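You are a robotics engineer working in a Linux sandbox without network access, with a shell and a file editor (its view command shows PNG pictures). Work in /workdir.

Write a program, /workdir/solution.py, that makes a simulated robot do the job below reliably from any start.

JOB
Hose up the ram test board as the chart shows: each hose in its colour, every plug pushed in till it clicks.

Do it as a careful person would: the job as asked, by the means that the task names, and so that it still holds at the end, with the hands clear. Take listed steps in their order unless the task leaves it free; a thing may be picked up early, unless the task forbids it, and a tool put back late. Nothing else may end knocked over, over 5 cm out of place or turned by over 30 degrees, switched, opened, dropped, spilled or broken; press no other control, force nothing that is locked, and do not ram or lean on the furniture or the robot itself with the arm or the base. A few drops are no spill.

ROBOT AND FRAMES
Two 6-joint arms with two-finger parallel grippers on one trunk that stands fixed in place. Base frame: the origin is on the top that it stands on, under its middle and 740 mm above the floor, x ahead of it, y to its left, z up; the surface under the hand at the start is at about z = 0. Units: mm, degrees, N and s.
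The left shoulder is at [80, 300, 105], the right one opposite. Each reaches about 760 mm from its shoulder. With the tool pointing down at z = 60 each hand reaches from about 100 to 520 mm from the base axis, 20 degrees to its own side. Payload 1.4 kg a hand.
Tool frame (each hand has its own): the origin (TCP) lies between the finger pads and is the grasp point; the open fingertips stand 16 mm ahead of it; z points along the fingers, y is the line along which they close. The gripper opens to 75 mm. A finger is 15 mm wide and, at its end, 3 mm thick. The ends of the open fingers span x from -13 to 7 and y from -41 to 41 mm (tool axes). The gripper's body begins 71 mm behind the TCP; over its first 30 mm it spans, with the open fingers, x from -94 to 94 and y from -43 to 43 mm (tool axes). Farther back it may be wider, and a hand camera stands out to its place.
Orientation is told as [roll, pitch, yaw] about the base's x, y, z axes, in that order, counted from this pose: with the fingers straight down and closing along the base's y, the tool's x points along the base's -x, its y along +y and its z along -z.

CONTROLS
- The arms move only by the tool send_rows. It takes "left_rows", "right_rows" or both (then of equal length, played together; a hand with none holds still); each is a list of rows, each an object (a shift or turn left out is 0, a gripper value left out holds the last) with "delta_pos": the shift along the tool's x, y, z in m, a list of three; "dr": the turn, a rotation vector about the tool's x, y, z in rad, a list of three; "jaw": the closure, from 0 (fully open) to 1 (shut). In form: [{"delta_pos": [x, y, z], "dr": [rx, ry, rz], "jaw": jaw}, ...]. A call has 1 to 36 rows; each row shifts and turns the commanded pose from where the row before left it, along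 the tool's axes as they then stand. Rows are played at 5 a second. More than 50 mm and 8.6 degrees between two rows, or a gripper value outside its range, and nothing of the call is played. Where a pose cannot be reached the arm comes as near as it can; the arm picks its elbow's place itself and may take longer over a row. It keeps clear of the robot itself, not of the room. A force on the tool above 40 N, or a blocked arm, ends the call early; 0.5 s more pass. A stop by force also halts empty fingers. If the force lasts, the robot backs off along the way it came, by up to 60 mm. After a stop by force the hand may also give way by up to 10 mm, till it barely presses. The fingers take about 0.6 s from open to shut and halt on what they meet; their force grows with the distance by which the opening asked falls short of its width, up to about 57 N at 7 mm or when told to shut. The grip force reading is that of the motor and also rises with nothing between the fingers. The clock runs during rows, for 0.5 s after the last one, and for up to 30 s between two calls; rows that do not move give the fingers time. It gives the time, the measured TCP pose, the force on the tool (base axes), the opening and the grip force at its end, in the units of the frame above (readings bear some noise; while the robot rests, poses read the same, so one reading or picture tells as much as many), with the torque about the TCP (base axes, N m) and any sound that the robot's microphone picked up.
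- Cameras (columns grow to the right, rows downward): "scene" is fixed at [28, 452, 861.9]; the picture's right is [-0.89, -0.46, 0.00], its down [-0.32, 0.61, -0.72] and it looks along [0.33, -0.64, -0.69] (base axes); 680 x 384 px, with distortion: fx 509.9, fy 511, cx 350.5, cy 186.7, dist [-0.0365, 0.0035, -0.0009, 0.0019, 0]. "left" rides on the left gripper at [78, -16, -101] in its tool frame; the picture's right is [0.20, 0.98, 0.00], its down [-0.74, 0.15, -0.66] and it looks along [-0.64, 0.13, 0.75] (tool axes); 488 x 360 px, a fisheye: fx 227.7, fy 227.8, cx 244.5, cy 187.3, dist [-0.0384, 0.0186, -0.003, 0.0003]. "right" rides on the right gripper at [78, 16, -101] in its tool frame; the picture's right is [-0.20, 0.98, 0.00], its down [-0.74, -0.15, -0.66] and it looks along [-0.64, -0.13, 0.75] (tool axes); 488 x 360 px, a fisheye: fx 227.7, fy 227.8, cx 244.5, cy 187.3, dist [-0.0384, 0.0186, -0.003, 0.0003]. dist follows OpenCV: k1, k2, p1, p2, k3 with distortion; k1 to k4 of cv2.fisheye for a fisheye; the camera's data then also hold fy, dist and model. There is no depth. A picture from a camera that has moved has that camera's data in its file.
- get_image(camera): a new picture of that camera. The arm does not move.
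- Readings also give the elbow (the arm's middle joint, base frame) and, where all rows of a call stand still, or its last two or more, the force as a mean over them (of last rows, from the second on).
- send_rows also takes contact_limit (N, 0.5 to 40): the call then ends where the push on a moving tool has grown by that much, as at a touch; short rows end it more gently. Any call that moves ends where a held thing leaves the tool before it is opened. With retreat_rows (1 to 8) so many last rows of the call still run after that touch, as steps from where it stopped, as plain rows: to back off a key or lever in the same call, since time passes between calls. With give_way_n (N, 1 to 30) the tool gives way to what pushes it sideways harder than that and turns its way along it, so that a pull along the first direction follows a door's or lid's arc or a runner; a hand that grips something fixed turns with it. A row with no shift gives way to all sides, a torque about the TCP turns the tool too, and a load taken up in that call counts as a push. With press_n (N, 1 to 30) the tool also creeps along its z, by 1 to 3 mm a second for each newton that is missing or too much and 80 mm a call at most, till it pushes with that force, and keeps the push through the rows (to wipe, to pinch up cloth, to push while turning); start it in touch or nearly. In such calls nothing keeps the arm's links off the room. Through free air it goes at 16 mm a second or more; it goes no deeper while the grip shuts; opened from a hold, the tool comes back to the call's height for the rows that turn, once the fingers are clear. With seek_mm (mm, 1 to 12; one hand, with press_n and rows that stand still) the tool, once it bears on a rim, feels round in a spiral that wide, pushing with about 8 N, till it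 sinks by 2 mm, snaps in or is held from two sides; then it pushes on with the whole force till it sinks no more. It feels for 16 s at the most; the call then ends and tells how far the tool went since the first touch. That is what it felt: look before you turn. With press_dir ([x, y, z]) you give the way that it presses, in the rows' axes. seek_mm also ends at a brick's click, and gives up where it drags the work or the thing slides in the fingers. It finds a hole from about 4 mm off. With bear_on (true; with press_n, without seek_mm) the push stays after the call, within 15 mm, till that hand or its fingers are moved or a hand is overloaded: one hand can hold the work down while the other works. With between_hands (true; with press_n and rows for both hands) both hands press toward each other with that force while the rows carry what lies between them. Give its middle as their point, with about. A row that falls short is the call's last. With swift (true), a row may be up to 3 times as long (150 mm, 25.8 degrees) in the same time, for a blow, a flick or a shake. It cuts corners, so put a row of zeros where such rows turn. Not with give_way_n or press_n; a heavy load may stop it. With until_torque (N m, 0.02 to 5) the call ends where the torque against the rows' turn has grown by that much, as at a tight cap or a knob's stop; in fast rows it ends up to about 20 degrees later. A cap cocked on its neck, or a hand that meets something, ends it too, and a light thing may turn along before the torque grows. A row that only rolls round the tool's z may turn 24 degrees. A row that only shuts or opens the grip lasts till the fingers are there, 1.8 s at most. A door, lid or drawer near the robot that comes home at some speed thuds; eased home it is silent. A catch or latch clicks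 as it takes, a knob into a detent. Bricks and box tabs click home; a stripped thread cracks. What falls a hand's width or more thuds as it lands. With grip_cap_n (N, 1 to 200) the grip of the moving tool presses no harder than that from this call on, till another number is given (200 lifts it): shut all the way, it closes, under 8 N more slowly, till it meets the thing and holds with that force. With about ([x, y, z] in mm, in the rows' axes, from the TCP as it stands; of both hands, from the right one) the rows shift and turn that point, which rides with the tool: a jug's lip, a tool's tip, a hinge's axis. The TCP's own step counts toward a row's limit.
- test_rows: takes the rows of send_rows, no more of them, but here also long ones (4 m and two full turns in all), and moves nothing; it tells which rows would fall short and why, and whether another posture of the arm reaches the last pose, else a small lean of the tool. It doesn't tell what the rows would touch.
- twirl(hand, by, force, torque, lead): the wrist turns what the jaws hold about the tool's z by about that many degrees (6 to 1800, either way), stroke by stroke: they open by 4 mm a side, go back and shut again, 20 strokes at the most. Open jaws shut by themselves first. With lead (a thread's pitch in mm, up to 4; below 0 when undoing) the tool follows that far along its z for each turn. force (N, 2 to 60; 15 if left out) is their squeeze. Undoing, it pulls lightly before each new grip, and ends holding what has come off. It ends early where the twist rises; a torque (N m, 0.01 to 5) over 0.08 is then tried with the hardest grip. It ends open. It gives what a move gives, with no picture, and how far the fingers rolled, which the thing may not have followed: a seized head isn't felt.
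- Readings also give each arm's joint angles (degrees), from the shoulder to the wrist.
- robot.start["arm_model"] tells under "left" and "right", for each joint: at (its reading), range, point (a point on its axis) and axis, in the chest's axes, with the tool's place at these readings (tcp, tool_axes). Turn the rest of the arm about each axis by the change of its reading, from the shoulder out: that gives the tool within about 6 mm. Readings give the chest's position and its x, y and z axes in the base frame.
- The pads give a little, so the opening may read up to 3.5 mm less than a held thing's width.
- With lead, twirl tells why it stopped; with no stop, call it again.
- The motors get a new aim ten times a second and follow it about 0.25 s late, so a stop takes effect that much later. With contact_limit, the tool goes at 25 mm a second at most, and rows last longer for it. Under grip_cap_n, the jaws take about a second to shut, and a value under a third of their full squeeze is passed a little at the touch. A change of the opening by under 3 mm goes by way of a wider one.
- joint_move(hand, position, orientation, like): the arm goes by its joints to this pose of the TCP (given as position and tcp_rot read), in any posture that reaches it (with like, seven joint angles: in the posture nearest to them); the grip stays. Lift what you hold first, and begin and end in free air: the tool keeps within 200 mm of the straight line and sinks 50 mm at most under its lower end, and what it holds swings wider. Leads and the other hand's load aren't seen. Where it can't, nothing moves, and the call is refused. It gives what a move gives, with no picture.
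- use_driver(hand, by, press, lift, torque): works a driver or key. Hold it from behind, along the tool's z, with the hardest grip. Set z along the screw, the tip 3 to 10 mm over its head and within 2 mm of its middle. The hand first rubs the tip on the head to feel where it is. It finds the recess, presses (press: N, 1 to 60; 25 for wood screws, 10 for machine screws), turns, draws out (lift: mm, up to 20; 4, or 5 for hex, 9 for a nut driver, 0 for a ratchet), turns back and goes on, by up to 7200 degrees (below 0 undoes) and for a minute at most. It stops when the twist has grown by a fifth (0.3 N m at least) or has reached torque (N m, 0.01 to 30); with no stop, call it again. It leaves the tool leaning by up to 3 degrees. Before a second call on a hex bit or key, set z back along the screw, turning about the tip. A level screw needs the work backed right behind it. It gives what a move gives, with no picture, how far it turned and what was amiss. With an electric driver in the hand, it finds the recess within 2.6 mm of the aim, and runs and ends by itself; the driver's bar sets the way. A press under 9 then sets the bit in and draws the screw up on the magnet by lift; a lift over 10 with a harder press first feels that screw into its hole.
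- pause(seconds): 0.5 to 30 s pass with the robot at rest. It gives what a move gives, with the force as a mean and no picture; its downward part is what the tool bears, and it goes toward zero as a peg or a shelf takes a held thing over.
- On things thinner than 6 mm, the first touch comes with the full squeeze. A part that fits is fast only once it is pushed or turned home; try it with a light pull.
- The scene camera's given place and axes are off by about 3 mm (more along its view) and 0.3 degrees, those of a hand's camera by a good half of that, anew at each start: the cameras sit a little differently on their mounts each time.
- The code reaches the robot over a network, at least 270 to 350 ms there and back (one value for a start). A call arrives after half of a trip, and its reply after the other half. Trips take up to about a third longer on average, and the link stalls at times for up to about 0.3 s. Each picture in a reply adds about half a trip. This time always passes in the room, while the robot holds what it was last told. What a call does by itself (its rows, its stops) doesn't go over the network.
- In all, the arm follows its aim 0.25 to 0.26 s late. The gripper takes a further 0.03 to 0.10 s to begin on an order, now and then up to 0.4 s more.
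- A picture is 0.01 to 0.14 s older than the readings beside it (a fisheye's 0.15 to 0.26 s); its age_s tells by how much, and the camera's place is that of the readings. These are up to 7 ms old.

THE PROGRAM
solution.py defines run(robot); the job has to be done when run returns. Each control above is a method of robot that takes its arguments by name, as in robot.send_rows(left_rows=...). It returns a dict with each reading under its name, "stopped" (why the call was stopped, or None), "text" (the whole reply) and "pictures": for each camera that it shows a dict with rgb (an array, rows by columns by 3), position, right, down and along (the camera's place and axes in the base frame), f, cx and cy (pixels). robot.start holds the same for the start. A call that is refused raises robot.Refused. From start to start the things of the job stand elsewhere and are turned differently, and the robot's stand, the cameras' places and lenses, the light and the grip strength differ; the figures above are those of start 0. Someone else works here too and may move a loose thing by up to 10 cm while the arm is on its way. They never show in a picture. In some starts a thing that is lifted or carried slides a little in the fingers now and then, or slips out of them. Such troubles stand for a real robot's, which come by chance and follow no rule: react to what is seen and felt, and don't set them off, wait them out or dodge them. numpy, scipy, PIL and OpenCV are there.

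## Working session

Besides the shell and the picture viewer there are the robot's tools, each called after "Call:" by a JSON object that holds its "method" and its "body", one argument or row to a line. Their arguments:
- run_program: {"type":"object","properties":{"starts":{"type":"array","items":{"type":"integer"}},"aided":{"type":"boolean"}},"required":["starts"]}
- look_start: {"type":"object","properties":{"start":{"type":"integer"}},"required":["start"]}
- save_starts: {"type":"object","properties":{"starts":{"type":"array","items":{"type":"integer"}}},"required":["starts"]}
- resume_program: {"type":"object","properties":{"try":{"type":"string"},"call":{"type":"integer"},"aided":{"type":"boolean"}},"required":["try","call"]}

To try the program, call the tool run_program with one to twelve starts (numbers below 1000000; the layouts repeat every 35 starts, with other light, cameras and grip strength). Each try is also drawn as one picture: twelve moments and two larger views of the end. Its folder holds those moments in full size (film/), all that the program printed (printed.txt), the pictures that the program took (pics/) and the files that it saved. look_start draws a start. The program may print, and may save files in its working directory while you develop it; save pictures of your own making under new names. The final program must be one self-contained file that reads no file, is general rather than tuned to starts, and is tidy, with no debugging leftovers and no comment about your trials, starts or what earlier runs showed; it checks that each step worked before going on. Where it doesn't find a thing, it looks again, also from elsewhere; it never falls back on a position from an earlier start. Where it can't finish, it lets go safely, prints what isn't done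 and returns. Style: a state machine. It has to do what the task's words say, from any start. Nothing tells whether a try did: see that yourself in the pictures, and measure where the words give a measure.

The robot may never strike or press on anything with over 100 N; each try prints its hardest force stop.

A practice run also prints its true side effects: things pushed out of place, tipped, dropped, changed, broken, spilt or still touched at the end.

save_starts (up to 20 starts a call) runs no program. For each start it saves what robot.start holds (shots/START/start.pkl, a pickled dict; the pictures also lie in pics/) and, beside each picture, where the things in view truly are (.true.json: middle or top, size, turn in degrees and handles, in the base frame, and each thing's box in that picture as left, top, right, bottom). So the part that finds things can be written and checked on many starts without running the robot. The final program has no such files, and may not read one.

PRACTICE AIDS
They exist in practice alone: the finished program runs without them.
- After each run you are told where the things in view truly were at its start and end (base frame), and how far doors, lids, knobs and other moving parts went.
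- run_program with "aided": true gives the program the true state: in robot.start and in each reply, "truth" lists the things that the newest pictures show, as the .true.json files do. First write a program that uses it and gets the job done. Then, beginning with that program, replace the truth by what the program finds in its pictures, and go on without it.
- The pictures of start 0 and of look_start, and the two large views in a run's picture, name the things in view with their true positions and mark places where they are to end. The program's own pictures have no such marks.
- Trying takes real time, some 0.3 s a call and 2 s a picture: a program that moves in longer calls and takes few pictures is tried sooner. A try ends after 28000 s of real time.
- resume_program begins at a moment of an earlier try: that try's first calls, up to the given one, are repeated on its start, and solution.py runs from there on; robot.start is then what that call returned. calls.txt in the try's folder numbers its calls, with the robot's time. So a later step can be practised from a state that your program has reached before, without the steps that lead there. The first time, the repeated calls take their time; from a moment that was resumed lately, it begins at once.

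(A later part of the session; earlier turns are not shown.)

```bash
cd /workdir; sed -n 205,335p lib/70_job.py
```

```text
        """Looks over the table till a plug of the wanted colour shows that a hand can take."""
        options = [(cost + self.grasp(hand, plug)[1], hand, plug) for colour, plug, cost in self.leads
                   if colour == self.colour for hand in SIDE]
        cost, *self.chosen = min(options, key=lambda option: option[0], default=[np.inf])
        left_to_see = self.unseen.sum() / self.likely().sum()
        if cost < np.interp(left_to_see, [0.1, 0.15, 0.6], [99, 9, 4.5]):
            return self.pick
        if left_to_see < 0.1:
            self.leads, self.unseen, self.missing, self.seats = [], self.likely(), self.colour, None
            raise Setback(f'no {self.colour} plug is to be seen within reach')
        self.look_around()
        return self.search

    def inspect(self, hand, guess, radius):
        """The pose of a plug within that radius of the guess, from the first two views that agree on it, and those views."""
        rig, pictures, centre = self.rig, [], along(guess, SLEEVE_MIDDLE)
        mine, other = self.arms[hand].shape(), self.arms[OTHER[hand]].shape()
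        balls = np.vstack([other.centres, mine.centres[-2:]]), np.r_[other.radii, mine.radii[-2:]]
        good, fair, weight = (0.7, 0.58, 12) if self.colour == 'black' else (0.6, 0.5, 5)
        steps = np.arange(-radius, radius + 1, 2.6 + radius / 100)
        points = centre + np.stack(np.meshgrid(steps, steps, steps[np.abs(steps) < 90]), -1).reshape(-1, 3)
        points = points[(points[:, 2] > 0) & (norm(points - centre) < radius)]
        wanted = np.vstack([along(guess, np.array([[-15], [85]] * 5)), centre + 0.55 * radius * sphere(14)])
        hose, found = along(guess, np.array([[110], [140]])), []
        for _ in range(4):
            tools, cameras = rig.viewpoints(hand, centre, 160, 185 + 0.6 * radius, 8000)
            eyes = cameras[:, :3, 3]
            d = unit(eyes - centre)
            backdrop = centre - d * (centre[2] / np.maximum(d[:, 2:], 0.2))
            cost = 12 * np.maximum(np.abs(d @ guess[:3, 2]) - 0.5, 0) + 12 * np.maximum(0.45 - d[:, 2], 0)
            cost += weight * np.clip(1 - self.room.leeway(backdrop, eyes, balls) / (10 + 0.5 * radius), 0, 1)
            cost += 8 * (self.room.leeway(centre + 0 * eyes, eyes, balls, 12) < 1)
            cost += 1.2 * (~rig.shows(hand, cameras, wanted)).sum(1)
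            cost += 2.0 * (guess[2, 2] > 0.35) * (~rig.shows(hand, cameras, hose, fingers=True)).sum(1)
            cost += sum(25 * np.maximum(d @ unit(p.T[:3, 3] - centre) - 0.72, 0) for p in pictures) / max(len(pictures), 1)
            picture = rig.view(hand, tools, cost, shake=0.7)
            for pair in ([p, picture] for p in pictures if unit(p.T[:3, 3] - centre) @ unit(picture.T[:3, 3] - centre) < 0.94):
                found += [(score - norm(along(plug, SLEEVE_MIDDLE) - centre) / radius / 5, score, plug, pair) for score, plug
                          in find_plugs(pair, self.colour, points, DIRECTIONS[DIRECTIONS @ guess[:3, 2] > 0.65], 3)
                          if score > fair and self.belongs(plug)]
            pictures.append(picture)
            _, score, *best = max(found, key=lambda item: item[0], default=(0, 0))
            if score > good:
                break
        if not found:
            raise Setback(f'the {self.colour} plug is not where it was expected')
        return best

    def levelled(self, pictures, plug, slope):
        """The pose of a plug, given that it lies flat if it is about at the level of its ground and within that slope."""
        sleeve = along(plug, SLEEVE_MIDDLE)
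        if abs(plug[2, 2]) > slope or norm(self.room.resting(sleeve) - sleeve) > 7:
            return plug
        return refine(pictures, self.colour, plug_pose(self.room.resting(sleeve), unit(plug[:3, 2] * [1, 1, 0])), level=True)

    def take(self, hand, plug, pictures, steps, opening):
        """Goes over a plug, makes sure that it is still there, and shuts the fingers on it."""
        rig, arm = self.rig, self.arms[hand]
        rig.travel({hand: inverse(hand, steps[0])}, shake=0.7, opening=45.0)
        near, sleeve = rig.look(hand), along(plug, SLEEVE_MIDDLE)
        exact = refine([*pictures, near, near], self.colour, plug)
        if exact[:3, 2] @ plug[:3, 2] < 0.97:  # one more view cannot overturn the axis
            exact = plug_pose(along(exact, SLEEVE_MIDDLE), plug[:3, 2])
        exact = self.levelled([near], exact, 0.2)
        by_hose = norm(steps[-1, :3, 3] - sleeve) > 30
        if score_of([near], self.colour, exact) < 0.5:
            if not by_hose:
                raise Setback(f'the {self.colour} plug has moved')
            exact = plug
        R = turn(np.degrees(np.cross(plug[:3, 2], exact[:3, 2])))
        hover, close, there = pose(R, along(exact, BITE) - R @ along(plug, BITE)) @ steps
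        bias = arm.settle(close, opening=opening)
        arm.move(shifted(there, bias), pace=0.15, shake=0.3)
        grip = squeezed(inv(arm.tool()) @ exact)
        thinnest, thickest = (HOSE_GRIP, PLUG_GRIP) if by_hose else (PLUG_GRIP, MORE_THAN_PLUG)
        if not thinnest < arm.jaws(0) < thickest:
            arm.jaws(opening)
            arm.move(close, hover, pace=0.5)
            raise Setback('the fingers did not shut on the plug alone')
        arm.grip, arm.sure = grip, not by_hose

    def pick(self):
        rig, (hand, guess) = self.rig, self.chosen
        self.forget(along(guess, BITE), 18)
        self.unseen = np.maximum(self.unseen, self.likely() * (norm(self.cells - guess[:3, 3]) < 100))
        rig.rest(OTHER[hand])
        plug, pictures = self.inspect(hand, guess, 45)
        plug = self.levelled(pictures, plug, 0.35)
        steps, _ = self.grasp(hand, plug)
        if steps is None:
            raise Setback('the plug cannot be reached')
        self.take(hand, plug, pictures, steps, 27.0)
        self.forget(along(plug, HOSE_LENGTH + PLUG_LENGTH), 80)
        self.unseen = np.maximum(self.unseen, self.likely() * (norm(self.cells - along(plug, 150)) < 260))
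        self.arms[hand].move(*steps[1::-1], pace=0.4)
        self.hoist(hand, along(plug, 130))
        return self.decide

    def high_poses(self, hand, count, level=0.0):
        """Random tool poses in which a hose would hang from this hand down to near that level, and its plug's poses.

        Once it is known how the hose hangs, they keep the hand's tilt, and some are its present pose."""
        now = forward(hand, self.arms[hand].goal())
        tools = pose(facing(spread(-150, 150, count), spread(-20, 85, count), spread(-100, 100, count)),
                     spread([50, -560, 200], [480, 420, 400], count) + level * UP)
        if self.rig.drift is not None:
            tools[:, :3, :3] = about(2, spread(-120, 120, count)) @ now[:3, :3]
            tools[:count // 500] = now
        tools = tools[slack(inverse(hand, tools)) > 7]
        plugs = tools @ self.arms[hand].grip
        return tools[plugs[:, 2, 0] < 0.05], plugs[plugs[:, 2, 0] < 0.05]

    def hoist(self, hand, place):
        """Lifts a hose over the place where it lies, so that its far end is dragged along its own line."""
        rig = self.rig
        tools, plugs = self.high_poses(hand, 60000, place[2])
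        cost = norm(hanging(plugs)[0] - place - 30 * UP) / 30 + 2 * rig.detour(hand, tools)
        rig.dangling = hand
        best, _ = rig.choose({hand: tools}, cost)
        rig.dangling = None
        if best is not None:
            rig.travel({hand: inverse(hand, tools[best])})

    # ------------------------------------------------ getting both plugs into the hands

    def held(self):
        """The pose of the plug that the hose hangs from."""
        return self.arms[self.rig.dangling].plug()

    def twist_cost(self, holder, plugs, headings):
        if not self.holds_well(holder):
```

```bash
cd /workdir; cat lib/40_rig.py
```

```text
# ---------------------------------------------------------------- moving the arms

SHAKE = np.outer([1, -1, 0.7, -0.7, 0.45, -0.45, 0.2, 0], [0.7, 0.8, 0.8, 1.0, 1.0, 1.2])
REST = np.array([-35.0, -30.0, 125.0, 45.0, 90.0, 0.0])
LEVERS = np.array([1, 1, 0.8, 0.6, 0.5, 0.4])
SOFTNESS = np.array([0.8, 0.78, 0.85, 5.9, 6.6, 6.5])  # degrees for each N m
HOSE_GRIP, PLUG_GRIP, MORE_THAN_PLUG = 2.0, 10.0, 17.8


class Setback(Exception):
    """A step could not be planned, or did not do what it should."""


def effort(hand, a, b):
    """How many rows at full speed it takes from the joint angles a to b, if these are near each other."""
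    length, angle = gap(forward(hand, a), forward(hand, b))
    return np.maximum(np.maximum(length / 42, angle / 7.5), np.abs(b - a).max(-1) / 11)


def timed(knots, pace=1.0, ramp=2):
    """Each hand's joint angles, row by row, along its knots; the speed rises and falls smoothly over ramp rows."""
    knots = {hand: np.concatenate([np.linspace(a, b, 8, endpoint=False) for a, b in zip(k, k[1:])] + [k[-1:]])
             for hand, k in knots.items()}
    ends = np.cumsum(np.r_[0, np.max([effort(hand, k[:-1], k[1:]) for hand, k in knots.items()], 0) + 1e-6])
    count = int(np.ceil(max(ends[-1] + ramp, min(ends[-1] / pace + ramp, 36), 2 * ramp)))
    t = np.arange(count) + 0.5
    s = np.cumsum(np.sin(np.pi / 2 * np.minimum(np.minimum(t, count - t) / ramp, 1)) ** 2)
    return {hand: np.array([np.interp(s / s[-1], ends / ends[-1], joint) for joint in k.T]).T for hand, k in knots.items()}


def bending(hand, q, grip):
    """By how many degrees each joint has to be told to go on for the held plug to press down with one newton."""
    heights = (forward(hand, q[..., None, :] + 0.01 * np.eye(7, 6)) @ grip[..., None, :, :])[..., 2, 3]
    return 18 / np.pi * (heights[..., 6:] - heights[..., :6]) * SOFTNESS


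def yielding(gaps):
    """How tight the least of these gaps to a hose is; as a hose gives way, this stays under 1."""
    return 1 - np.exp(np.minimum(gaps.min(-1) - 30, 0) / 35)


def distance(a, b):
    """A measure of the way between two sets of joint angles."""
    return norm((a - b) * LEVERS)


def cheapest_way(costs, toll):
    """The nodes from the first to the second; each edge's toll is added to its cost only once a best way takes it."""
    paid = set()
    while True:
        before, way = dijkstra(costs, indices=1, return_predecessors=True)[1], [0]
        while way[-1] != 1:
            way.append(before[way[-1]])
        fresh = [edge for edge in zip(way, way[1:]) if edge not in paid]
        if not fresh:
            return way
        for i, j in fresh:
            costs[i, j] = costs[j, i] = costs[i, j] + toll(i, j)
            paid |= {(i, j), (j, i)}


class Arm:
    """One arm, addressed in true joint angles and poses: the survey's errors are taken off each command."""

    def __init__(self, rig, hand):
        self.rig, self.hand = rig, hand
        self.aim = self.joints()
        self.doubt = 25.0
        self.grip, self.sure = None, True
        self.resting = self.adrift = False
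        self.barred = np.full((1, 6), 999.0)

    def reading(self, name):
        return self.rig.state[f'{self.hand}_{name}']

    def joints(self):
        return np.delete(self.reading('joint angles'), 2)

    def true(self, q):
        return q + self.rig.survey.error(self.hand, q)

    def goal(self):
        """The true joint angles that the arm is told to hold."""
        return self.true(self.aim)

    def tool(self):
        return forward(self.hand, self.true(self.joints()))

    def plug(self):
        return self.tool() @ self.grip

    def shape(self):
        return arm_shape(self.hand, self.true(self.joints()), self.reading('opening'))

    def rows(self, path):
        """The rows that lead through these true joint angles, and the commanded angles after each."""
        aims = path - self.rig.survey.error(self.hand, path - self.rig.survey.error(self.hand, path))
        poses = forward(self.hand, np.vstack([self.aim, aims]))
        return [{'delta_pos': (D[:3, 3] / 1000).tolist(), 'dr': np.radians(rotvec(D[:3, :3])).tolist()}
                for D in inv(poses[:-1]) @ poses[1:]], aims

    def move(self, *poses, pace=1.0, ramp=2, shake=0.0, **options):
        """A straight move through the poses; a dying shake at its end works the joints through their friction."""
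        poses = [forward(self.hand, self.goal()), *poses]
        knots = inverse(self.hand, np.array([poses[0]] + [between(a, b, t) for a, b in zip(poses, poses[1:])
                                                          for t in (1 / 3, 2 / 3, 1)]))
        if slack(knots[1:]).min() < min(-1, slack(knots[0]) - 1):
            raise Setback('a pose is out of reach')
        path = timed({self.hand: knots}, pace, ramp)[self.hand]
        self.rig.play({self.hand: np.vstack([path, path[-1] + shake * SHAKE]) if shake else path}, **options)

    def settle(self, tool, **options):
        """Goes to a pose as exactly as the joints allow; returns by how much the command has to lie off it."""
        bias = np.zeros(3)
        for attempt in range(3):
            self.move(shifted(tool, bias), pace=0.5, shake=0.7 if attempt else 1.0, **options)
            miss = tool[:3, 3] - self.tool()[:3, 3]
            if norm(miss) < 1.3 or attempt == 2:
                break
            bias += 0.7 * miss
        return bias

    def hover(self, plug):
        """Brings the held plug to just over this pose; returns the pose that it has to be told, to get there."""
        return shifted(plug, self.settle(shifted(plug, 7 * UP) @ inv(self.grip)))

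    def jaws(self, opening):
        """Opens the fingers so wide, or shuts them; returns the opening that they come to."""
        if opening:
            self.grip = None
        self.rig.play({self.hand: np.tile(self.goal(), (3, 1))}, opening=opening)
        return self.reading('opening')

    def sync(self):
        """After a stop the commanded pose is known only roughly: a move by the joints, on the spot, sets it anew."""
        if self.adrift:
            self.adrift, aim = False, self.joints()
            with suppress(self.rig.robot.Refused):
                self.rig.take(self.rig.robot.joint_move(hand=self.hand, position=self.reading('position'),
                                                        orientation=self.reading('tcp_rot'), like=self.reading('joint angles')))
                self.aim = aim

    def bear(self, plug, offsets, tilts, forces):
        """Leads the held plug through these offsets and tilts about its tip, pressing it down with these forces."""
        plugs = pose(Rot.from_rotvec(tilts, degrees=True).as_matrix() @ plug[:3, :3], plug[:3, 3] + offsets)
        path = inverse(self.hand, plugs @ inv(self.grip))
        self.rig.play({self.hand: path + np.outer(forces, bending(self.hand, path[0], self.grip))})

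    def feel(self, plug, radius, rows):
        """Sets the plug down lightly and rubs its tip round in a dying spiral, so that it drops into a hole nearby."""
        k = np.arange(rows)
        oval = (toward(60.0 * k) * [1.2, 0.9, 0]) @ about(2, heading(plug[:3, 0])).T  # the tip's place is least sure ahead
        offsets = oval * np.interp(k, [5, 8, rows - 1], [0, radius, 0])[:, None]
        self.bear(plug, offsets + np.outer(np.interp(k, [0, 4], [5, -2]), UP), 0 * offsets, np.interp(k, [2, 5], [0, 2]))

    def push(self, plug, force, tilt):
        """Pushes the plug down and eases off again, rocking it meanwhile so that it does not jam."""
        ramp, rocking = int(force / 3) + 1, int(5 * tilt)
        k = np.arange(2 * ramp + rocking)
        tilts = toward(60.0 * k) * np.interp(k, [1, ramp + 0.7 * rocking, ramp + rocking + 2], [0, tilt, 0])[:, None]
        self.bear(plug, -6 * UP, tilts, np.interp(k, [-1, ramp - 1, ramp + rocking - 1, k[-1]], [0, force, force, 0]))


class Rig:
    """The robot's two arms and their cameras, with the means to plan their moves."""

    def __init__(self, robot):
        self.robot, self.state = robot, robot.start
        FOOT.update(DRAWN_FOOT)
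        self.arms = {hand: Arm(self, hand) for hand in SIDE}
        self.survey = Survey({hand: inv(forward(hand, arm.joints())) @ Picture(robot.start['pictures'][hand]).T
                              for hand, arm in self.arms.items()})
        self.room = Room(self.survey)
        self.woods = {hand: [] for hand in SIDE}
        self.dangling = self.drift = None
        self.sounds = ''

    def take(self, reply):
        self.state = {**self.state, **reply}
        self.sounds += str(reply.get('heard') or '')
        return reply

    def check_grips(self):
        for hand, arm in self.arms.items():
            if arm.grip is not None and arm.reading('opening') < HOSE_GRIP:
                arm.grip = None
                raise Setback(f'the plug has slipped from the {hand} hand')
            if arm.grip is not None and arm.reading('opening') < PLUG_GRIP and arm.sure:
                arm.grip, arm.sure = backed(arm.grip, 25), False
                raise Setback(f'the plug has slid through the {hand} hand')

    def play(self, paths, opening=None, **options):
        """Plays paths of true joint angles together."""
        for hand in paths:
            self.arms[hand].sync()
        plans = {hand: self.arms[hand].rows(path) for hand, path in paths.items()}
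        if opening is not None:
            for rows, _ in plans.values():
                rows[0]['jaw'] = float(1 - opening / OPENING)
        for i in range(0, min(map(len, paths.values())), 36):
            reply = self.take(self.robot.send_rows(
                **{f'{hand}_rows': rows[i:i + 36] for hand, (rows, _) in plans.items()}, **options))
            barred = [hand for hand in paths if any(key.startswith(f'{hand} hand out of reach') for key in reply)]
            for hand, (_, aims) in plans.items():
                self.arms[hand].aim, self.arms[hand].resting = aims[i:i + 36][-1], False
            for hand in SIDE if reply['stopped'] else barred:
                arm = self.arms[hand]
                arm.aim, arm.adrift = arm.joints(), True
                if hand in barred:
                    arm.barred = np.vstack([arm.barred, arm.goal()])
            self.check_grips()
            if reply['stopped'] or barred:
                raise Setback('a move was cut short')

    def pause(self, seconds):
        self.take(self.robot.pause(seconds=seconds))
        self.check_grips()

    def look(self, hand, reach=12):
        """A new picture from a hand, with the best estimate of its true pose."""
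        picture = Picture(self.take(self.robot.get_image(camera=hand))['pictures'][hand])
        read = shifted(picture.T @ inv(self.survey.mounts[hand]), FOOT[hand] - DRAWN_FOOT[hand])
        picture.hand, picture.q = hand, inverse(hand, read)
        picture.ports = self.survey.learn(hand, picture.q, picture, self.room.free, reach)
        self.woods[hand] += [wood for wood in [wood_colour(picture.rgb)] if wood is not None]
        picture.shares = shares(picture.rgb * (WOOD / np.median(self.woods[hand] or [WOOD], 0)))
        picture.arms = [arm.shape()[:2] for arm in self.arms.values()]
        return picture

    def arm_crowding(self, hand, q, shape, other, extra):
        arm, centres, radii = self.arms[hand], shape.centres[..., :-2, :], shape.radii[:-2]
        room = shape.room[:-2] + extra + arm.doubt
        tight = [1 - (self.room.hard(centres) - radii) / room, 0.9 - distance(q[..., None, :], arm.barred) / 25]
        if other:
            apart = ball_distance(centres, other.centres, other.radii + KEEP_OFF) - radii - KEEP_OFF[:-2]
            tight.append(1 - apart / (room + 10))
        soft = (0.84 + extra / 40) * yielding(self.room.soft(centres) - radii - extra)
        return reduce(np.maximum, [t.max(-1) for t in tight] + [soft], cramp(hand, q, shape, extra))

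    def hose_crowding(self, moving, shapes, reaching):
        holders = [hand for hand, arm in self.arms.items() if arm.grip is not None]
        ends = [shapes[hand].tool @ self.arms[hand].grip for hand in holders]
        carried, tight, hose, distances = any(hand in moving for hand in holders), 0.0, None, []
        if holders and self.room.anchor:
            ends.append(self.room.seated(self.room.anchor))
        if len(ends) == 2:
            tight, hose = carried * tension(*ends), spanned(*ends)
        elif holders:
            tight = carried * np.minimum((ends[0][..., 2, 0] + 0.2) / 0.45, 0.95)  # or the hose falls over the hand
            hose = hanging(ends[0], self.drift)[1] if self.dangling else None
        if self.dangling in moving:
            palm = shapes[self.dangling].centres[..., FINGERS:, :], shapes[self.dangling].radii[FINGERS:]
            distances += [self.room.hard(hose), ball_distance(hose, *palm) + 20]
            sway = np.linspace(0.15, 1, hose.shape[-2]) * (55 if self.drift is None else 25)
            tight = np.maximum(tight, yielding(self.room.soft(hose) - sway - 5))
        if hose is not None and not reaching:
            distances += [ball_distance(hose, *shapes[hand][:2]) for hand in SIDE if hand not in holders]
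        return reduce(np.maximum, [np.minimum(0.8 - d.min(-1) / 50, 0.98) for d in distances], tight)

    def crowding(self, joints, extra=0.0, opening=None, reaching=False, alone=False):
        """How tight these stacks of joint angles are, by hand: 0 is roomy, and at 1 something touches.

        A hand that is reaching may touch the hose in work; one that is alone minds neither that nor the other arm."""
        shapes = {hand: arm_shape(hand, joints.get(hand, arm.goal()),
                                  opening if opening and hand in joints and arm.grip is None else arm.reading('opening'))
                  for hand, arm in self.arms.items()}
        tight = [self.arm_crowding(hand, q, shapes[hand], None if alone else shapes[OTHER[hand]], extra)
                 for hand, q in joints.items()]
        return reduce(np.maximum, tight, 0.0 if alone else self.hose_crowding(joints, shapes, reaching))

    def choose(self, poses, cost, limit=0.7, **options):
        """The index of the cheapest candidate with room. Poses go by hand, candidate and the steps of a candidate."""
        joints = {hand: inverse(hand, T if T.ndim == 4 else T[:, None]) for hand, T in poses.items()}
        cost = cost + sum(np.maximum(q[:, 0, 0] - 100, 0) / 12 for q in joints.values())  # or an arm is hemmed in by the trunk
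        order = np.flatnonzero(np.min([slack(q).min(1) for q in joints.values()], 0) > 10 - 8 * limit)
        order, best, lowest = order[np.argsort(cost[order])], None, np.inf
        for i in range(0, len(order), 60):
            part = order[i:i + 60]
            if cost[part[0]] >= lowest:
                break
            tight = self.crowding({hand: q[part] for hand, q in joints.items()}, **options).max(1)
            total = np.where(tight < limit, cost[part] + 10 * tight ** 2, np.inf)
            if total.min() < lowest:
                best, lowest = part[total.argmin()], total.min()
        return best, lowest

    def roadmap(self, hands, ends, places, boldness):
        """Joint angles for these hands: ways out of both ends, and random ones beside and above these places."""
        def tools(nodes, change):
            return np.stack([inverse(hand, change(forward(hand, nodes[:, i]))) for i, hand in enumerate(hands)], 1)

        escapes = np.concatenate([tools(ends, lambda T: shifted(backed(T, back), rise * UP))
                                  for rise, back in ((50, 0), (110, 0), (170, 0), (0, 70), (70, 70), (150, 70))])
        noise = RANDOM.normal([0, -8, -5, 0, 0, 0], [15, 15, 20, 25, 20, 20], places.shape)
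        noise *= spread(0.2, 1.3, len(places))[:, None, None]
        lifts = boldness * RANDOM.normal([0, 0, 60], [45, 45, 55], (len(places), 3))
        nodes = np.concatenate([places + boldness * noise, tools(places, lambda T: shifted(T, lifts)) + noise / 4])
        return escapes, RANDOM.permutation(nodes)

    def route(self, goals):
        """Waypoints from the present joint angles to the goals: the best way through a lazily checked random roadmap.

        While that way is tight, the roadmap is drawn anew, most densely round its tight places."""
        def tight(nodes, extra=15.0):
            return self.crowding({hand: nodes[:, i] for i, hand in enumerate(goals)}, extra)

        def line(a, b):
            return np.linspace(a, b, int(norm(distance(a, b)) / 2) + 3)

        way = ends = np.array([[self.arms[hand].goal() for hand in goals], list(goals.values())])
        at_ends, places = tight(ends, 0).max(), line(*ends)
        weights = np.ones(len(places))
        for boldness, enough in ((1.0, 0.6), (1.8, 0.8), (1.2, 0.9), (2.2, 0.9), (0.8, 1.0), (1.5, 1.0)):
            escapes, nodes = self.roadmap(goals, ends, RANDOM.choice(places, 300, p=weights / weights.sum()), boldness)
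            nodes = np.concatenate([ends, way[1:-1], escapes[tight(escapes, 0) < 1],
                                    nodes[np.argsort(np.maximum(tight(nodes), 0.4), kind='stable')[:38]]])
            way = nodes[cheapest_way(norm(distance(nodes[:, None], nodes)) + 25,
                                     lambda i, j: 500 * (tight(line(nodes[i], nodes[j])) ** 6).sum())]
            places = np.concatenate([line(a, b) for a, b in zip(way, way[1:])])
            profile = tight(places, 0)
            if profile.max() < max(enough, at_ends + 0.1):
                break
            weights = 0.03 + np.clip(profile, 0, 1.2) ** 4
        if profile.max() > max(1, at_ends + 0.2):
            raise Setback('there is no free way for the arm')
        return [dict(zip(goals, node)) for node in way]

    def travel(self, goals, shake=0.0, opening=None):
        """Takes the arms to true joint angles, round whatever is in the way, and gently if they hold a hose."""
        way = self.route(goals)
        loaded = any(self.arms[hand].grip is not None for hand in goals)
        legs = [timed({hand: np.array([a[hand], b[hand]]) for hand in goals}, *((0.7, 9) if loaded else (1.0, 2)))
                for a, b in zip(way, way[1:])]
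        if shake:
            legs.append({hand: q + shake * SHAKE for hand, q in goals.items()})
        while legs:
            paths = legs.pop(0)
            while legs and sum(max(map(len, p.values())) for p in (paths, legs[0])) <= 36:
                paths = {hand: np.vstack([paths[hand], more]) for hand, more in legs.pop(0).items()}
            self.play(paths, opening)

    def rest(self, hand):
        """Folds an arm out of the other one's way."""
        if not self.arms[hand].resting:
            joints = REST + spread(-1, 1, 3000).reshape(-1, 6) * [50, 35, 35, 35, 0, 0]
            best, _ = self.choose({hand: forward(hand, joints)}, norm(joints - REST) / 25, limit=1.0, extra=15.0)
            if best is None:
                raise Setback('there is no place to rest')
            self.travel({hand: joints[best]})
            self.arms[hand].resting = True

    def viewpoints(self, hand, targets, near, far, count=4000):
        """Random tool poses within reach that show one of the targets, and their cameras' poses."""
        R = facing(spread(-150, 150, count), spread(-30, 75, count), spread(-40, 40, count))
        sight = (R @ unit(spread([-0.45, -0.35, 1], [-0.1, 0.35, 1], count))[..., None])[..., 0]
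        eyes = RANDOM.choice(np.atleast_2d(targets), count) - sight * spread(near, far, count)[:, None]
        tools = pose(R, eyes - R @ self.survey.mount(hand)[:3, 3])
        tools = tools[slack(inverse(hand, tools)) > 8]
        return tools, tools @ self.survey.mount(hand)

    def shows(self, hand, cameras, points, fingers=False):
        """Which of the points lie in each camera's picture, clear of its hand or else at least of its palm."""
        d = unit(apply(inv(cameras), points))
        x, _, z = np.moveaxis(d @ self.survey.mount(hand)[:3, :3].T, -1, 0)
        return (d[..., 2] > 0.56) & (d[..., 1] > -0.95 * d[..., 2]) & (-x < (1.4 if fingers else 0.6) * z)

    def detour(self, hand, tools):
        """A cost for the way from here to each of these poses."""
        return distance(inverse(hand, tools), self.arms[hand].goal()) / 100

    def view(self, hand, tools, cost, reach=12, shake=0.0):
        """A picture from the best of these tool poses."""
        loose = np.clip(2 - gravity_torques(hand, inverse(hand, tools))[:, 0], 0, 2)  # a shoulder without load has play
        best, _ = self.choose({hand: tools}, cost + self.detour(hand, tools) + 2 * loose, limit=0.5, extra=8.0)
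        if best is None:
            raise Setback('there is no place to look from')
        self.travel({hand: inverse(hand, tools[best])}, shake)
        return self.look(hand, reach)
```

```bash
cd /workdir; cat lib/10_geometry.py lib/60_plan.py lib/90_main.py
```

```text
from collections import namedtuple
from contextlib import suppress
from functools import cache, partial, reduce
from itertools import permutations, product

import cv2
import numpy as np
from scipy.sparse.csgraph import dijkstra
from scipy.spatial.transform import Rotation as Rot

# ---------------------------------------------------------------- geometry (mm, degrees); most of it works on stacks

UP = np.array([0.0, 0.0, 1.0])
TOOL_DOWN = np.diag([-1.0, 1.0, -1.0])
RANDOM = np.random.default_rng(0)


def about(axis, deg):
    """Rotation about the x, y or z axis (0, 1, 2)."""
    a, i, j = np.radians(deg), (axis + 1) % 3, (axis + 2) % 3
    R = np.zeros(np.shape(a) + (3, 3))
    R[..., axis, axis] = 1
    R[..., i, i] = R[..., j, j] = np.cos(a)
    R[..., j, i], R[..., i, j] = np.sin(a), -np.sin(a)
    return R


def turn(vector):
    return cv2.Rodrigues(np.radians(np.asarray(vector, float)))[0]


def rotvec(R):
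    return Rot.from_matrix(R).as_rotvec(degrees=True)


def pose(R, p):
    T = np.zeros(np.broadcast_shapes(np.shape(R)[:-2], np.shape(p)[:-1]) + (4, 4))
    T[..., :3, :3], T[..., :3, 3], T[..., 3, 3] = R, p, 1
    return T


def inv(T):
    R = np.swapaxes(T[..., :3, :3], -1, -2)
    return pose(R, -(R @ T[..., :3, 3:])[..., 0])


def apply(T, points):
    """Points given in the frame T; for a stack of frames, a list of points for each."""
    origin = T[:3, 3] if T.ndim == 2 else T[..., None, :3, 3]
    return np.asarray(points, float) @ np.swapaxes(T[..., :3, :3], -1, -2) + origin


def shifted(T, by):
    return pose(T[..., :3, :3], T[..., :3, 3] + by)


def backed(T, by):
    return shifted(T, -by * T[..., :3, 2])


def nudged(T, step):
    """T turned (first three numbers) and shifted (last three) along its own axes."""
    return T @ pose(turn(step[:3]), step[3:6])


def between(A, B, t):
    return pose(A[:3, :3] @ turn(t * rotvec(A[:3, :3].T @ B[:3, :3])), A[:3, 3] + t * (B[:3, 3] - A[:3, 3]))


def gap(A, B):
    """Distance and angle between two poses."""
    cos = ((A[..., :3, :3] * B[..., :3, :3]).sum((-1, -2)) - 1) / 2
    return norm(A[..., :3, 3] - B[..., :3, 3]), np.degrees(np.arccos(np.clip(cos, -1, 1)))


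def norm(v):
    return np.sqrt(dot(v, v))


def dot(a, b):
    return np.einsum('...i,...i', a, b)


def unit(v):
    v = np.asarray(v, float)
    return v / np.maximum(norm(v), 1e-9)[..., None]


def heading(v):
    return np.degrees(np.arctan2(v[..., 1], v[..., 0]))


def toward(deg):
    return about(2, deg)[..., 0]


def wrap(deg):
    return (deg + 180) % 360 - 180


def spread(low, high, n):
    return RANDOM.uniform(low, high, (n, *np.shape(low)))


def sphere(n):
    """Directions spread evenly all round."""
    z = np.linspace(-1, 1, n)[:, None]
    return toward(137.508 * np.arange(n)) * np.sqrt(1 - z * z) + z * UP


def facing(yaw, lean, roll=0.0):
    """Tool axes with the fingers leaning forward from straight down, toward the heading yaw."""
    return about(2, yaw) @ about(1, -lean) @ TOOL_DOWN @ about(2, roll)


def jacobian(f, x, step):
    y = f(x)
    return y, np.array([(f(x + step * e) - y) / step for e in np.eye(len(x))]).T


# ---------------------------------------------------------------- arm kinematics

SIDE = {'left': -1.0, 'right': 1.0}
OTHER = {'left': 'right', 'right': 'left'}
LOW = np.array([-148.0, -88.0, 20.0, -88.0, 2.0, -118.0])
HIGH = np.array([173.0, 118.0, 175.0, 88.0, 178.0, 118.0])
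UPPER_ARM, FOREARM, WRIST_LINK = 264.0, np.array([245.0, 0.0, 60.0]), 74.0
FLANGE = np.array([[0.0, 0.0, 1.0], [0.0, 1.0, 0.0], [-1.0, 0.0, 0.0]])
WRIST_TO_TCP = np.array([44.0, 0.0, 166.3])
DRAWN_FOOT = {hand: np.array([60.0, -300.0 * side, 105.0]) for hand, side in SIDE.items()}
FOOT = dict(DRAWN_FOOT)  # where each arm truly stands, as far as the survey knows


def chain(hand, q):
    """The places of shoulder, elbow and the two wrist joints, their axes, and the tool's pose."""
    s, q = SIDE[hand], np.moveaxis(np.asarray(q, float), -1, 0)
    R = about(2, s * q[0])
    across, shoulder = R[..., 1], FOOT[hand] + 20 * R[..., 0]
    R = R @ about(1, q[1])
    elbow = shoulder + UPPER_ARM * R[..., 2]
    R = R @ about(1, q[2] - 90)
    bend = elbow + R @ FOREARM
    R = R @ about(1, q[3])
    wrist, swing = bend + WRIST_LINK * R[..., 0], -s * R[..., 2]
    R = R @ about(2, -s * (q[4] - 90)) @ about(0, s * q[5]) @ FLANGE
    return (np.stack([shoulder, elbow, bend, wrist], -2), np.stack([across, across, across, swing], -2),
            pose(R, wrist + R @ WRIST_TO_TCP))


def forward(hand, q):
    return chain(hand, q)[2]


def inverse(hand, T):
    """Joint angles for a tool pose; where it is out of reach, the elbow's lies beyond its range."""
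    s, R = SIDE[hand], T[..., :3, :3]
    wrist = T[..., :3, 3] - R @ WRIST_TO_TCP - FOOT[hand]
    base = heading(wrist)
    M = about(2, -base) @ R @ FLANGE.T
    swing = np.arcsin(np.clip(M[..., 1, 0], -1, 1))
    dip, roll = np.arctan2(-M[..., 2, 0], M[..., 0, 0]), np.arctan2(-M[..., 1, 2], M[..., 1, 1])
    r, z = norm(wrist[..., :2]) - 20 - WRIST_LINK * np.cos(dip), wrist[..., 2] + WRIST_LINK * np.sin(dip)
    a, b, d = UPPER_ARM, norm(FOREARM), np.hypot(r, z)
    lift = np.arctan2(r, z) - np.arccos(np.clip((a * a + d * d - b * b) / (2 * a * d), -1, 1))
    elbow = np.arccos(np.clip((d * d - a * a - b * b) / (2 * a * b), -1, 1)) + np.arctan2(FOREARM[2], FOREARM[0])
    return np.degrees(np.stack([s * np.radians(base), lift, elbow, dip - lift - elbow + np.pi / 2,
                                np.pi / 2 - s * swing, s * roll], -1))


def slack(q):
    """How far the joint nearest to an end of its range is from it."""
    return np.minimum(q - LOW, HIGH - q).min(-1)


def gravity_torques(hand, q):
    """Rough load (N m) on the four joints that gravity bends."""
    joints, axes, T = chain(hand, q)
    shoulder, elbow, bend, wrist = np.moveaxis(joints, -2, 0)
    centres = np.stack([(shoulder + elbow) / 2, (elbow + bend) / 2, wrist, wrist + 10 * T[..., :3, 2],
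                        wrist + T[..., :3, :3] @ [5, 0, 75]], -2)
    carried = np.triu(np.tile([1.4, 1.0, 0.45, 0.4, 0.7], (4, 1)))
    levers = carried @ centres - carried.sum(1)[:, None] * joints
    return 9.81e-3 * (levers[..., 0] * axes[..., 1] - levers[..., 1] * axes[..., 0])


# ---------------------------------------------------------------- cameras

class Picture:
    """A picture with its lens model; T is the camera's pose (right, down, along)."""

    def __init__(self, data):
        self.rgb = data['rgb']
        self.f, self.centre = np.array([data['f'], data['fy']]), np.array([data['cx'], data['cy']]) - 0.5
        self.k, self.fisheye = np.array(data['dist'], float), data['model'] == 'fisheye'
        u, _, vt = np.linalg.svd(np.array([data['right'], data['down'], data['along']], float).T)
        self.T = pose(u @ vt, data['position'])

    def project(self, points, T=None):
        T = self.T if T is None else T
        d, k = (np.asarray(points, float) - T[:3, 3]) @ T[:3, :3], self.k
        x, y, z = d[..., 0], d[..., 1], d[..., 2]
        if self.fisheye:
            r = np.maximum(np.hypot(x, y), 1e-9)
            angle = np.arctan2(r, z)
            a2 = angle * angle
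            g = angle * (1 + a2 * (k[0] + a2 * (k[1] + a2 * (k[2] + a2 * k[3])))) / r
            u, v = x * g, y * g
        else:
            z = np.maximum(z, 1e-3)
            a, b = x / z, y / z
            r2 = a * a + b * b
            g = 1 + r2 * (k[0] + r2 * (k[1] + r2 * k[4]))
            u = a * g + 2 * k[2] * a * b + k[3] * (r2 + 2 * a * a)
            v = b * g + k[2] * (r2 + 2 * b * b) + 2 * k[3] * a * b
        return np.stack([u, v], -1) * self.f + self.centre

    def rays(self, pixels):
        m, k = (np.asarray(pixels, float) - self.centre) / self.f, self.k
        if self.fisheye:
            r = np.maximum(norm(m), 1e-9)
            angle = r
            for _ in range(8):
                a2 = angle * angle
                angle = r / (1 + a2 * (k[0] + a2 * (k[1] + a2 * (k[2] + a2 * k[3]))))
            d = np.concatenate([m * (np.sin(angle) / r)[..., None], np.cos(angle)[..., None]], -1)
        else:
            m = cv2.undistortPoints(m.reshape(-1, 1, 2), np.eye(3), k).reshape(m.shape)
            d = unit(np.concatenate([m, np.ones(m.shape[:-1] + (1,))], -1))
        return d @ self.T[:3, :3].T

    def on_level(self, pixels, z):
        """Where the rays through these pixels meet the level z."""
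        d, eye = self.rays(pixels), self.T[:3, 3]
        return eye + d * ((z - eye[2]) / np.minimum(d[..., 2], -1e-3))[..., None]

    def sample(self, points, image=None, T=None):
        """The picture's values (or those of an image of its size) at a grid of points in the room."""
        uv = self.project(points, T).astype(np.float32)
        image = self.rgb.astype(np.float32) if image is None else image
        return cv2.remap(image, uv[..., 0], uv[..., 1], cv2.INTER_LINEAR)


def level_grid(centre, half_x, half_y, step):
    x, y = np.meshgrid(np.arange(-half_x, half_x + 1e-6, step), np.arange(-half_y, half_y + 1e-6, step), indexing='ij')
    return np.stack([x, y, np.zeros_like(x)], -1) + centre



# ---------------------------------------------------------------- which hose next, and which hand to which port

# The chart: each hose's colour and its two ports.
HOSES = [('black', 'OUT', 'P'), ('orange', 'NOSE1', 'B1'), ('blue', 'TAIL1', 'A1'), ('blue', 'TAIL2', 'A2'),
         ('orange', 'NOSE2', 'B2')]
HIGH_OVER_PORT = 95.0
PUSHES = [(14, 2.0), (18, 4.5)]  # the force, and by how many degrees the plug is rocked meanwhile
UNFIT, SAME_HAND = 99.0, 6.0

RESTING_SPAN, RESTING_FORCE = 190.0, 5.0  # for a plug that is stood loosely in a port's mouth

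# A plug's way to a port: a cost for each heading of the hand and each slant of its grip, and the hose's share of it.
Seat = namedtuple('Seat', 'hand port costs leading')


def seat_steps(room, port, grips):
    """For each heading and grip the tool's poses high over a port, half way down, with the plug home, and drawn back."""
    home = pose(about(2, HEADINGS[:, None]), room.seated(port)[:3, 3]) @ inv(grips)
    return np.stack([shifted(home, HIGH_OVER_PORT * UP), shifted(home, 45 * UP), home, backed(home, HOVER)], 2)


def seat_costs(rig, hand, port, grips, limit=0.85):
    """For each heading and grip, a cost for how tight it is to plug in; the arm must also have room to press."""
    steps = seat_steps(rig.room, port, grips)
    q = inverse(hand, steps)
    tight, within = np.full(q.shape[:2], 2.0), np.nonzero(slack(q).min(-1) > 3)
    home = q[within][:, 2]
    pressing = home + PUSHES[-1][0] * bending(hand, home, grips[within[1]])
    tight[within] = np.maximum(rig.crowding({hand: q[within]}, opening=13.5, alone=True).max(-1),
                               cramp(hand, pressing, arm_shape(hand, pressing, 13.0)) - 0.2)
    costs = 10 * tight ** 2 + np.maximum(25 - slack(q).min(-1), 0) / 30 + 5 * rig.room.squash(hand, steps[:, :, 2])
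    return np.where(tight < limit, costs, UNFIT)


def leading_costs(room, port, far_port, anchored):
    """For each heading at a port, a cost for how badly the hose leads from the hand toward its other port."""
    plugs, far = pose(about(2, HEADINGS), room.survey.port(port) + 45 * UP), room.seated(far_port)
    astray = wrap(HEADINGS - heading(far[:3, 3] - plugs[0, :3, 3]))
    return ((astray / 130) ** 2 + anchored * 10 * tension(plugs, far) ** 2)[:, None]


def make_plan(rig, hoses, colours):
    """The best order for the hoses that begins with one of these colours, and the seats for its first hose.

    Where only one hand gets at both ports, the other one stands the second plug in the mouth of a free port for it."""
    room, links = rig.room, rig.room.links
    leading = cache(partial(leading_costs, room))

    @cache
    def beside(hand, port, other):
        room.links = links + [other[1:]] if other else links
        costs = seat_costs(rig, hand, port, grip_at(SLANTS)) + SLANT_COSTS
        room.links = links
        return costs

    @cache
    def best_seats(hose, earlier):
        def seat(hand, port, *leads):
            costs = np.max([beside(hand, port, other) for other in earlier or [None]], 0)
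            return Seat(hand, port, costs + leading(port, *leads), leading(port, *leads))

        taken, options = {port for link in (*links, *earlier, hose) for port in link}, []
        for (a, b), hand in product(permutations(hose[1:]), SIDE):
            options.append((0.0, [seat(hand, a, b, False), seat(OTHER[hand], b, a, True)]))
            for spare in (port for port in PORTS if port not in taken):
                span = norm(np.subtract(PORTS[spare], PORTS[a]))
                options.append((SAME_HAND + ((span - RESTING_SPAN) / 30) ** 2 + seat(hand, spare, a, False).costs.min(),
                                [seat(hand, a, spare, False), seat(OTHER[hand], spare, a, True), seat(hand, b, a, True)]))
        over_arch = 2.0 * ('NOSE1' in hose and 'TAIL1' in taken)
        totals = [cost + sum(c + c * c / 16 for c in (seat.costs.min() for seat in seats)) for cost, seats in options]
        return min(totals) + over_arch, options[np.argmin(totals)][1]

    order = min((order for order in permutations(hoses) if order[0][0] in colours),
                key=lambda order: sum(0.99 ** i * best_seats(hose, frozenset(order[:i]))[0] for i, hose in enumerate(order)))
    return list(order), best_seats(order[0], frozenset())[1]


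def run(robot):
    Job(robot).run()
```

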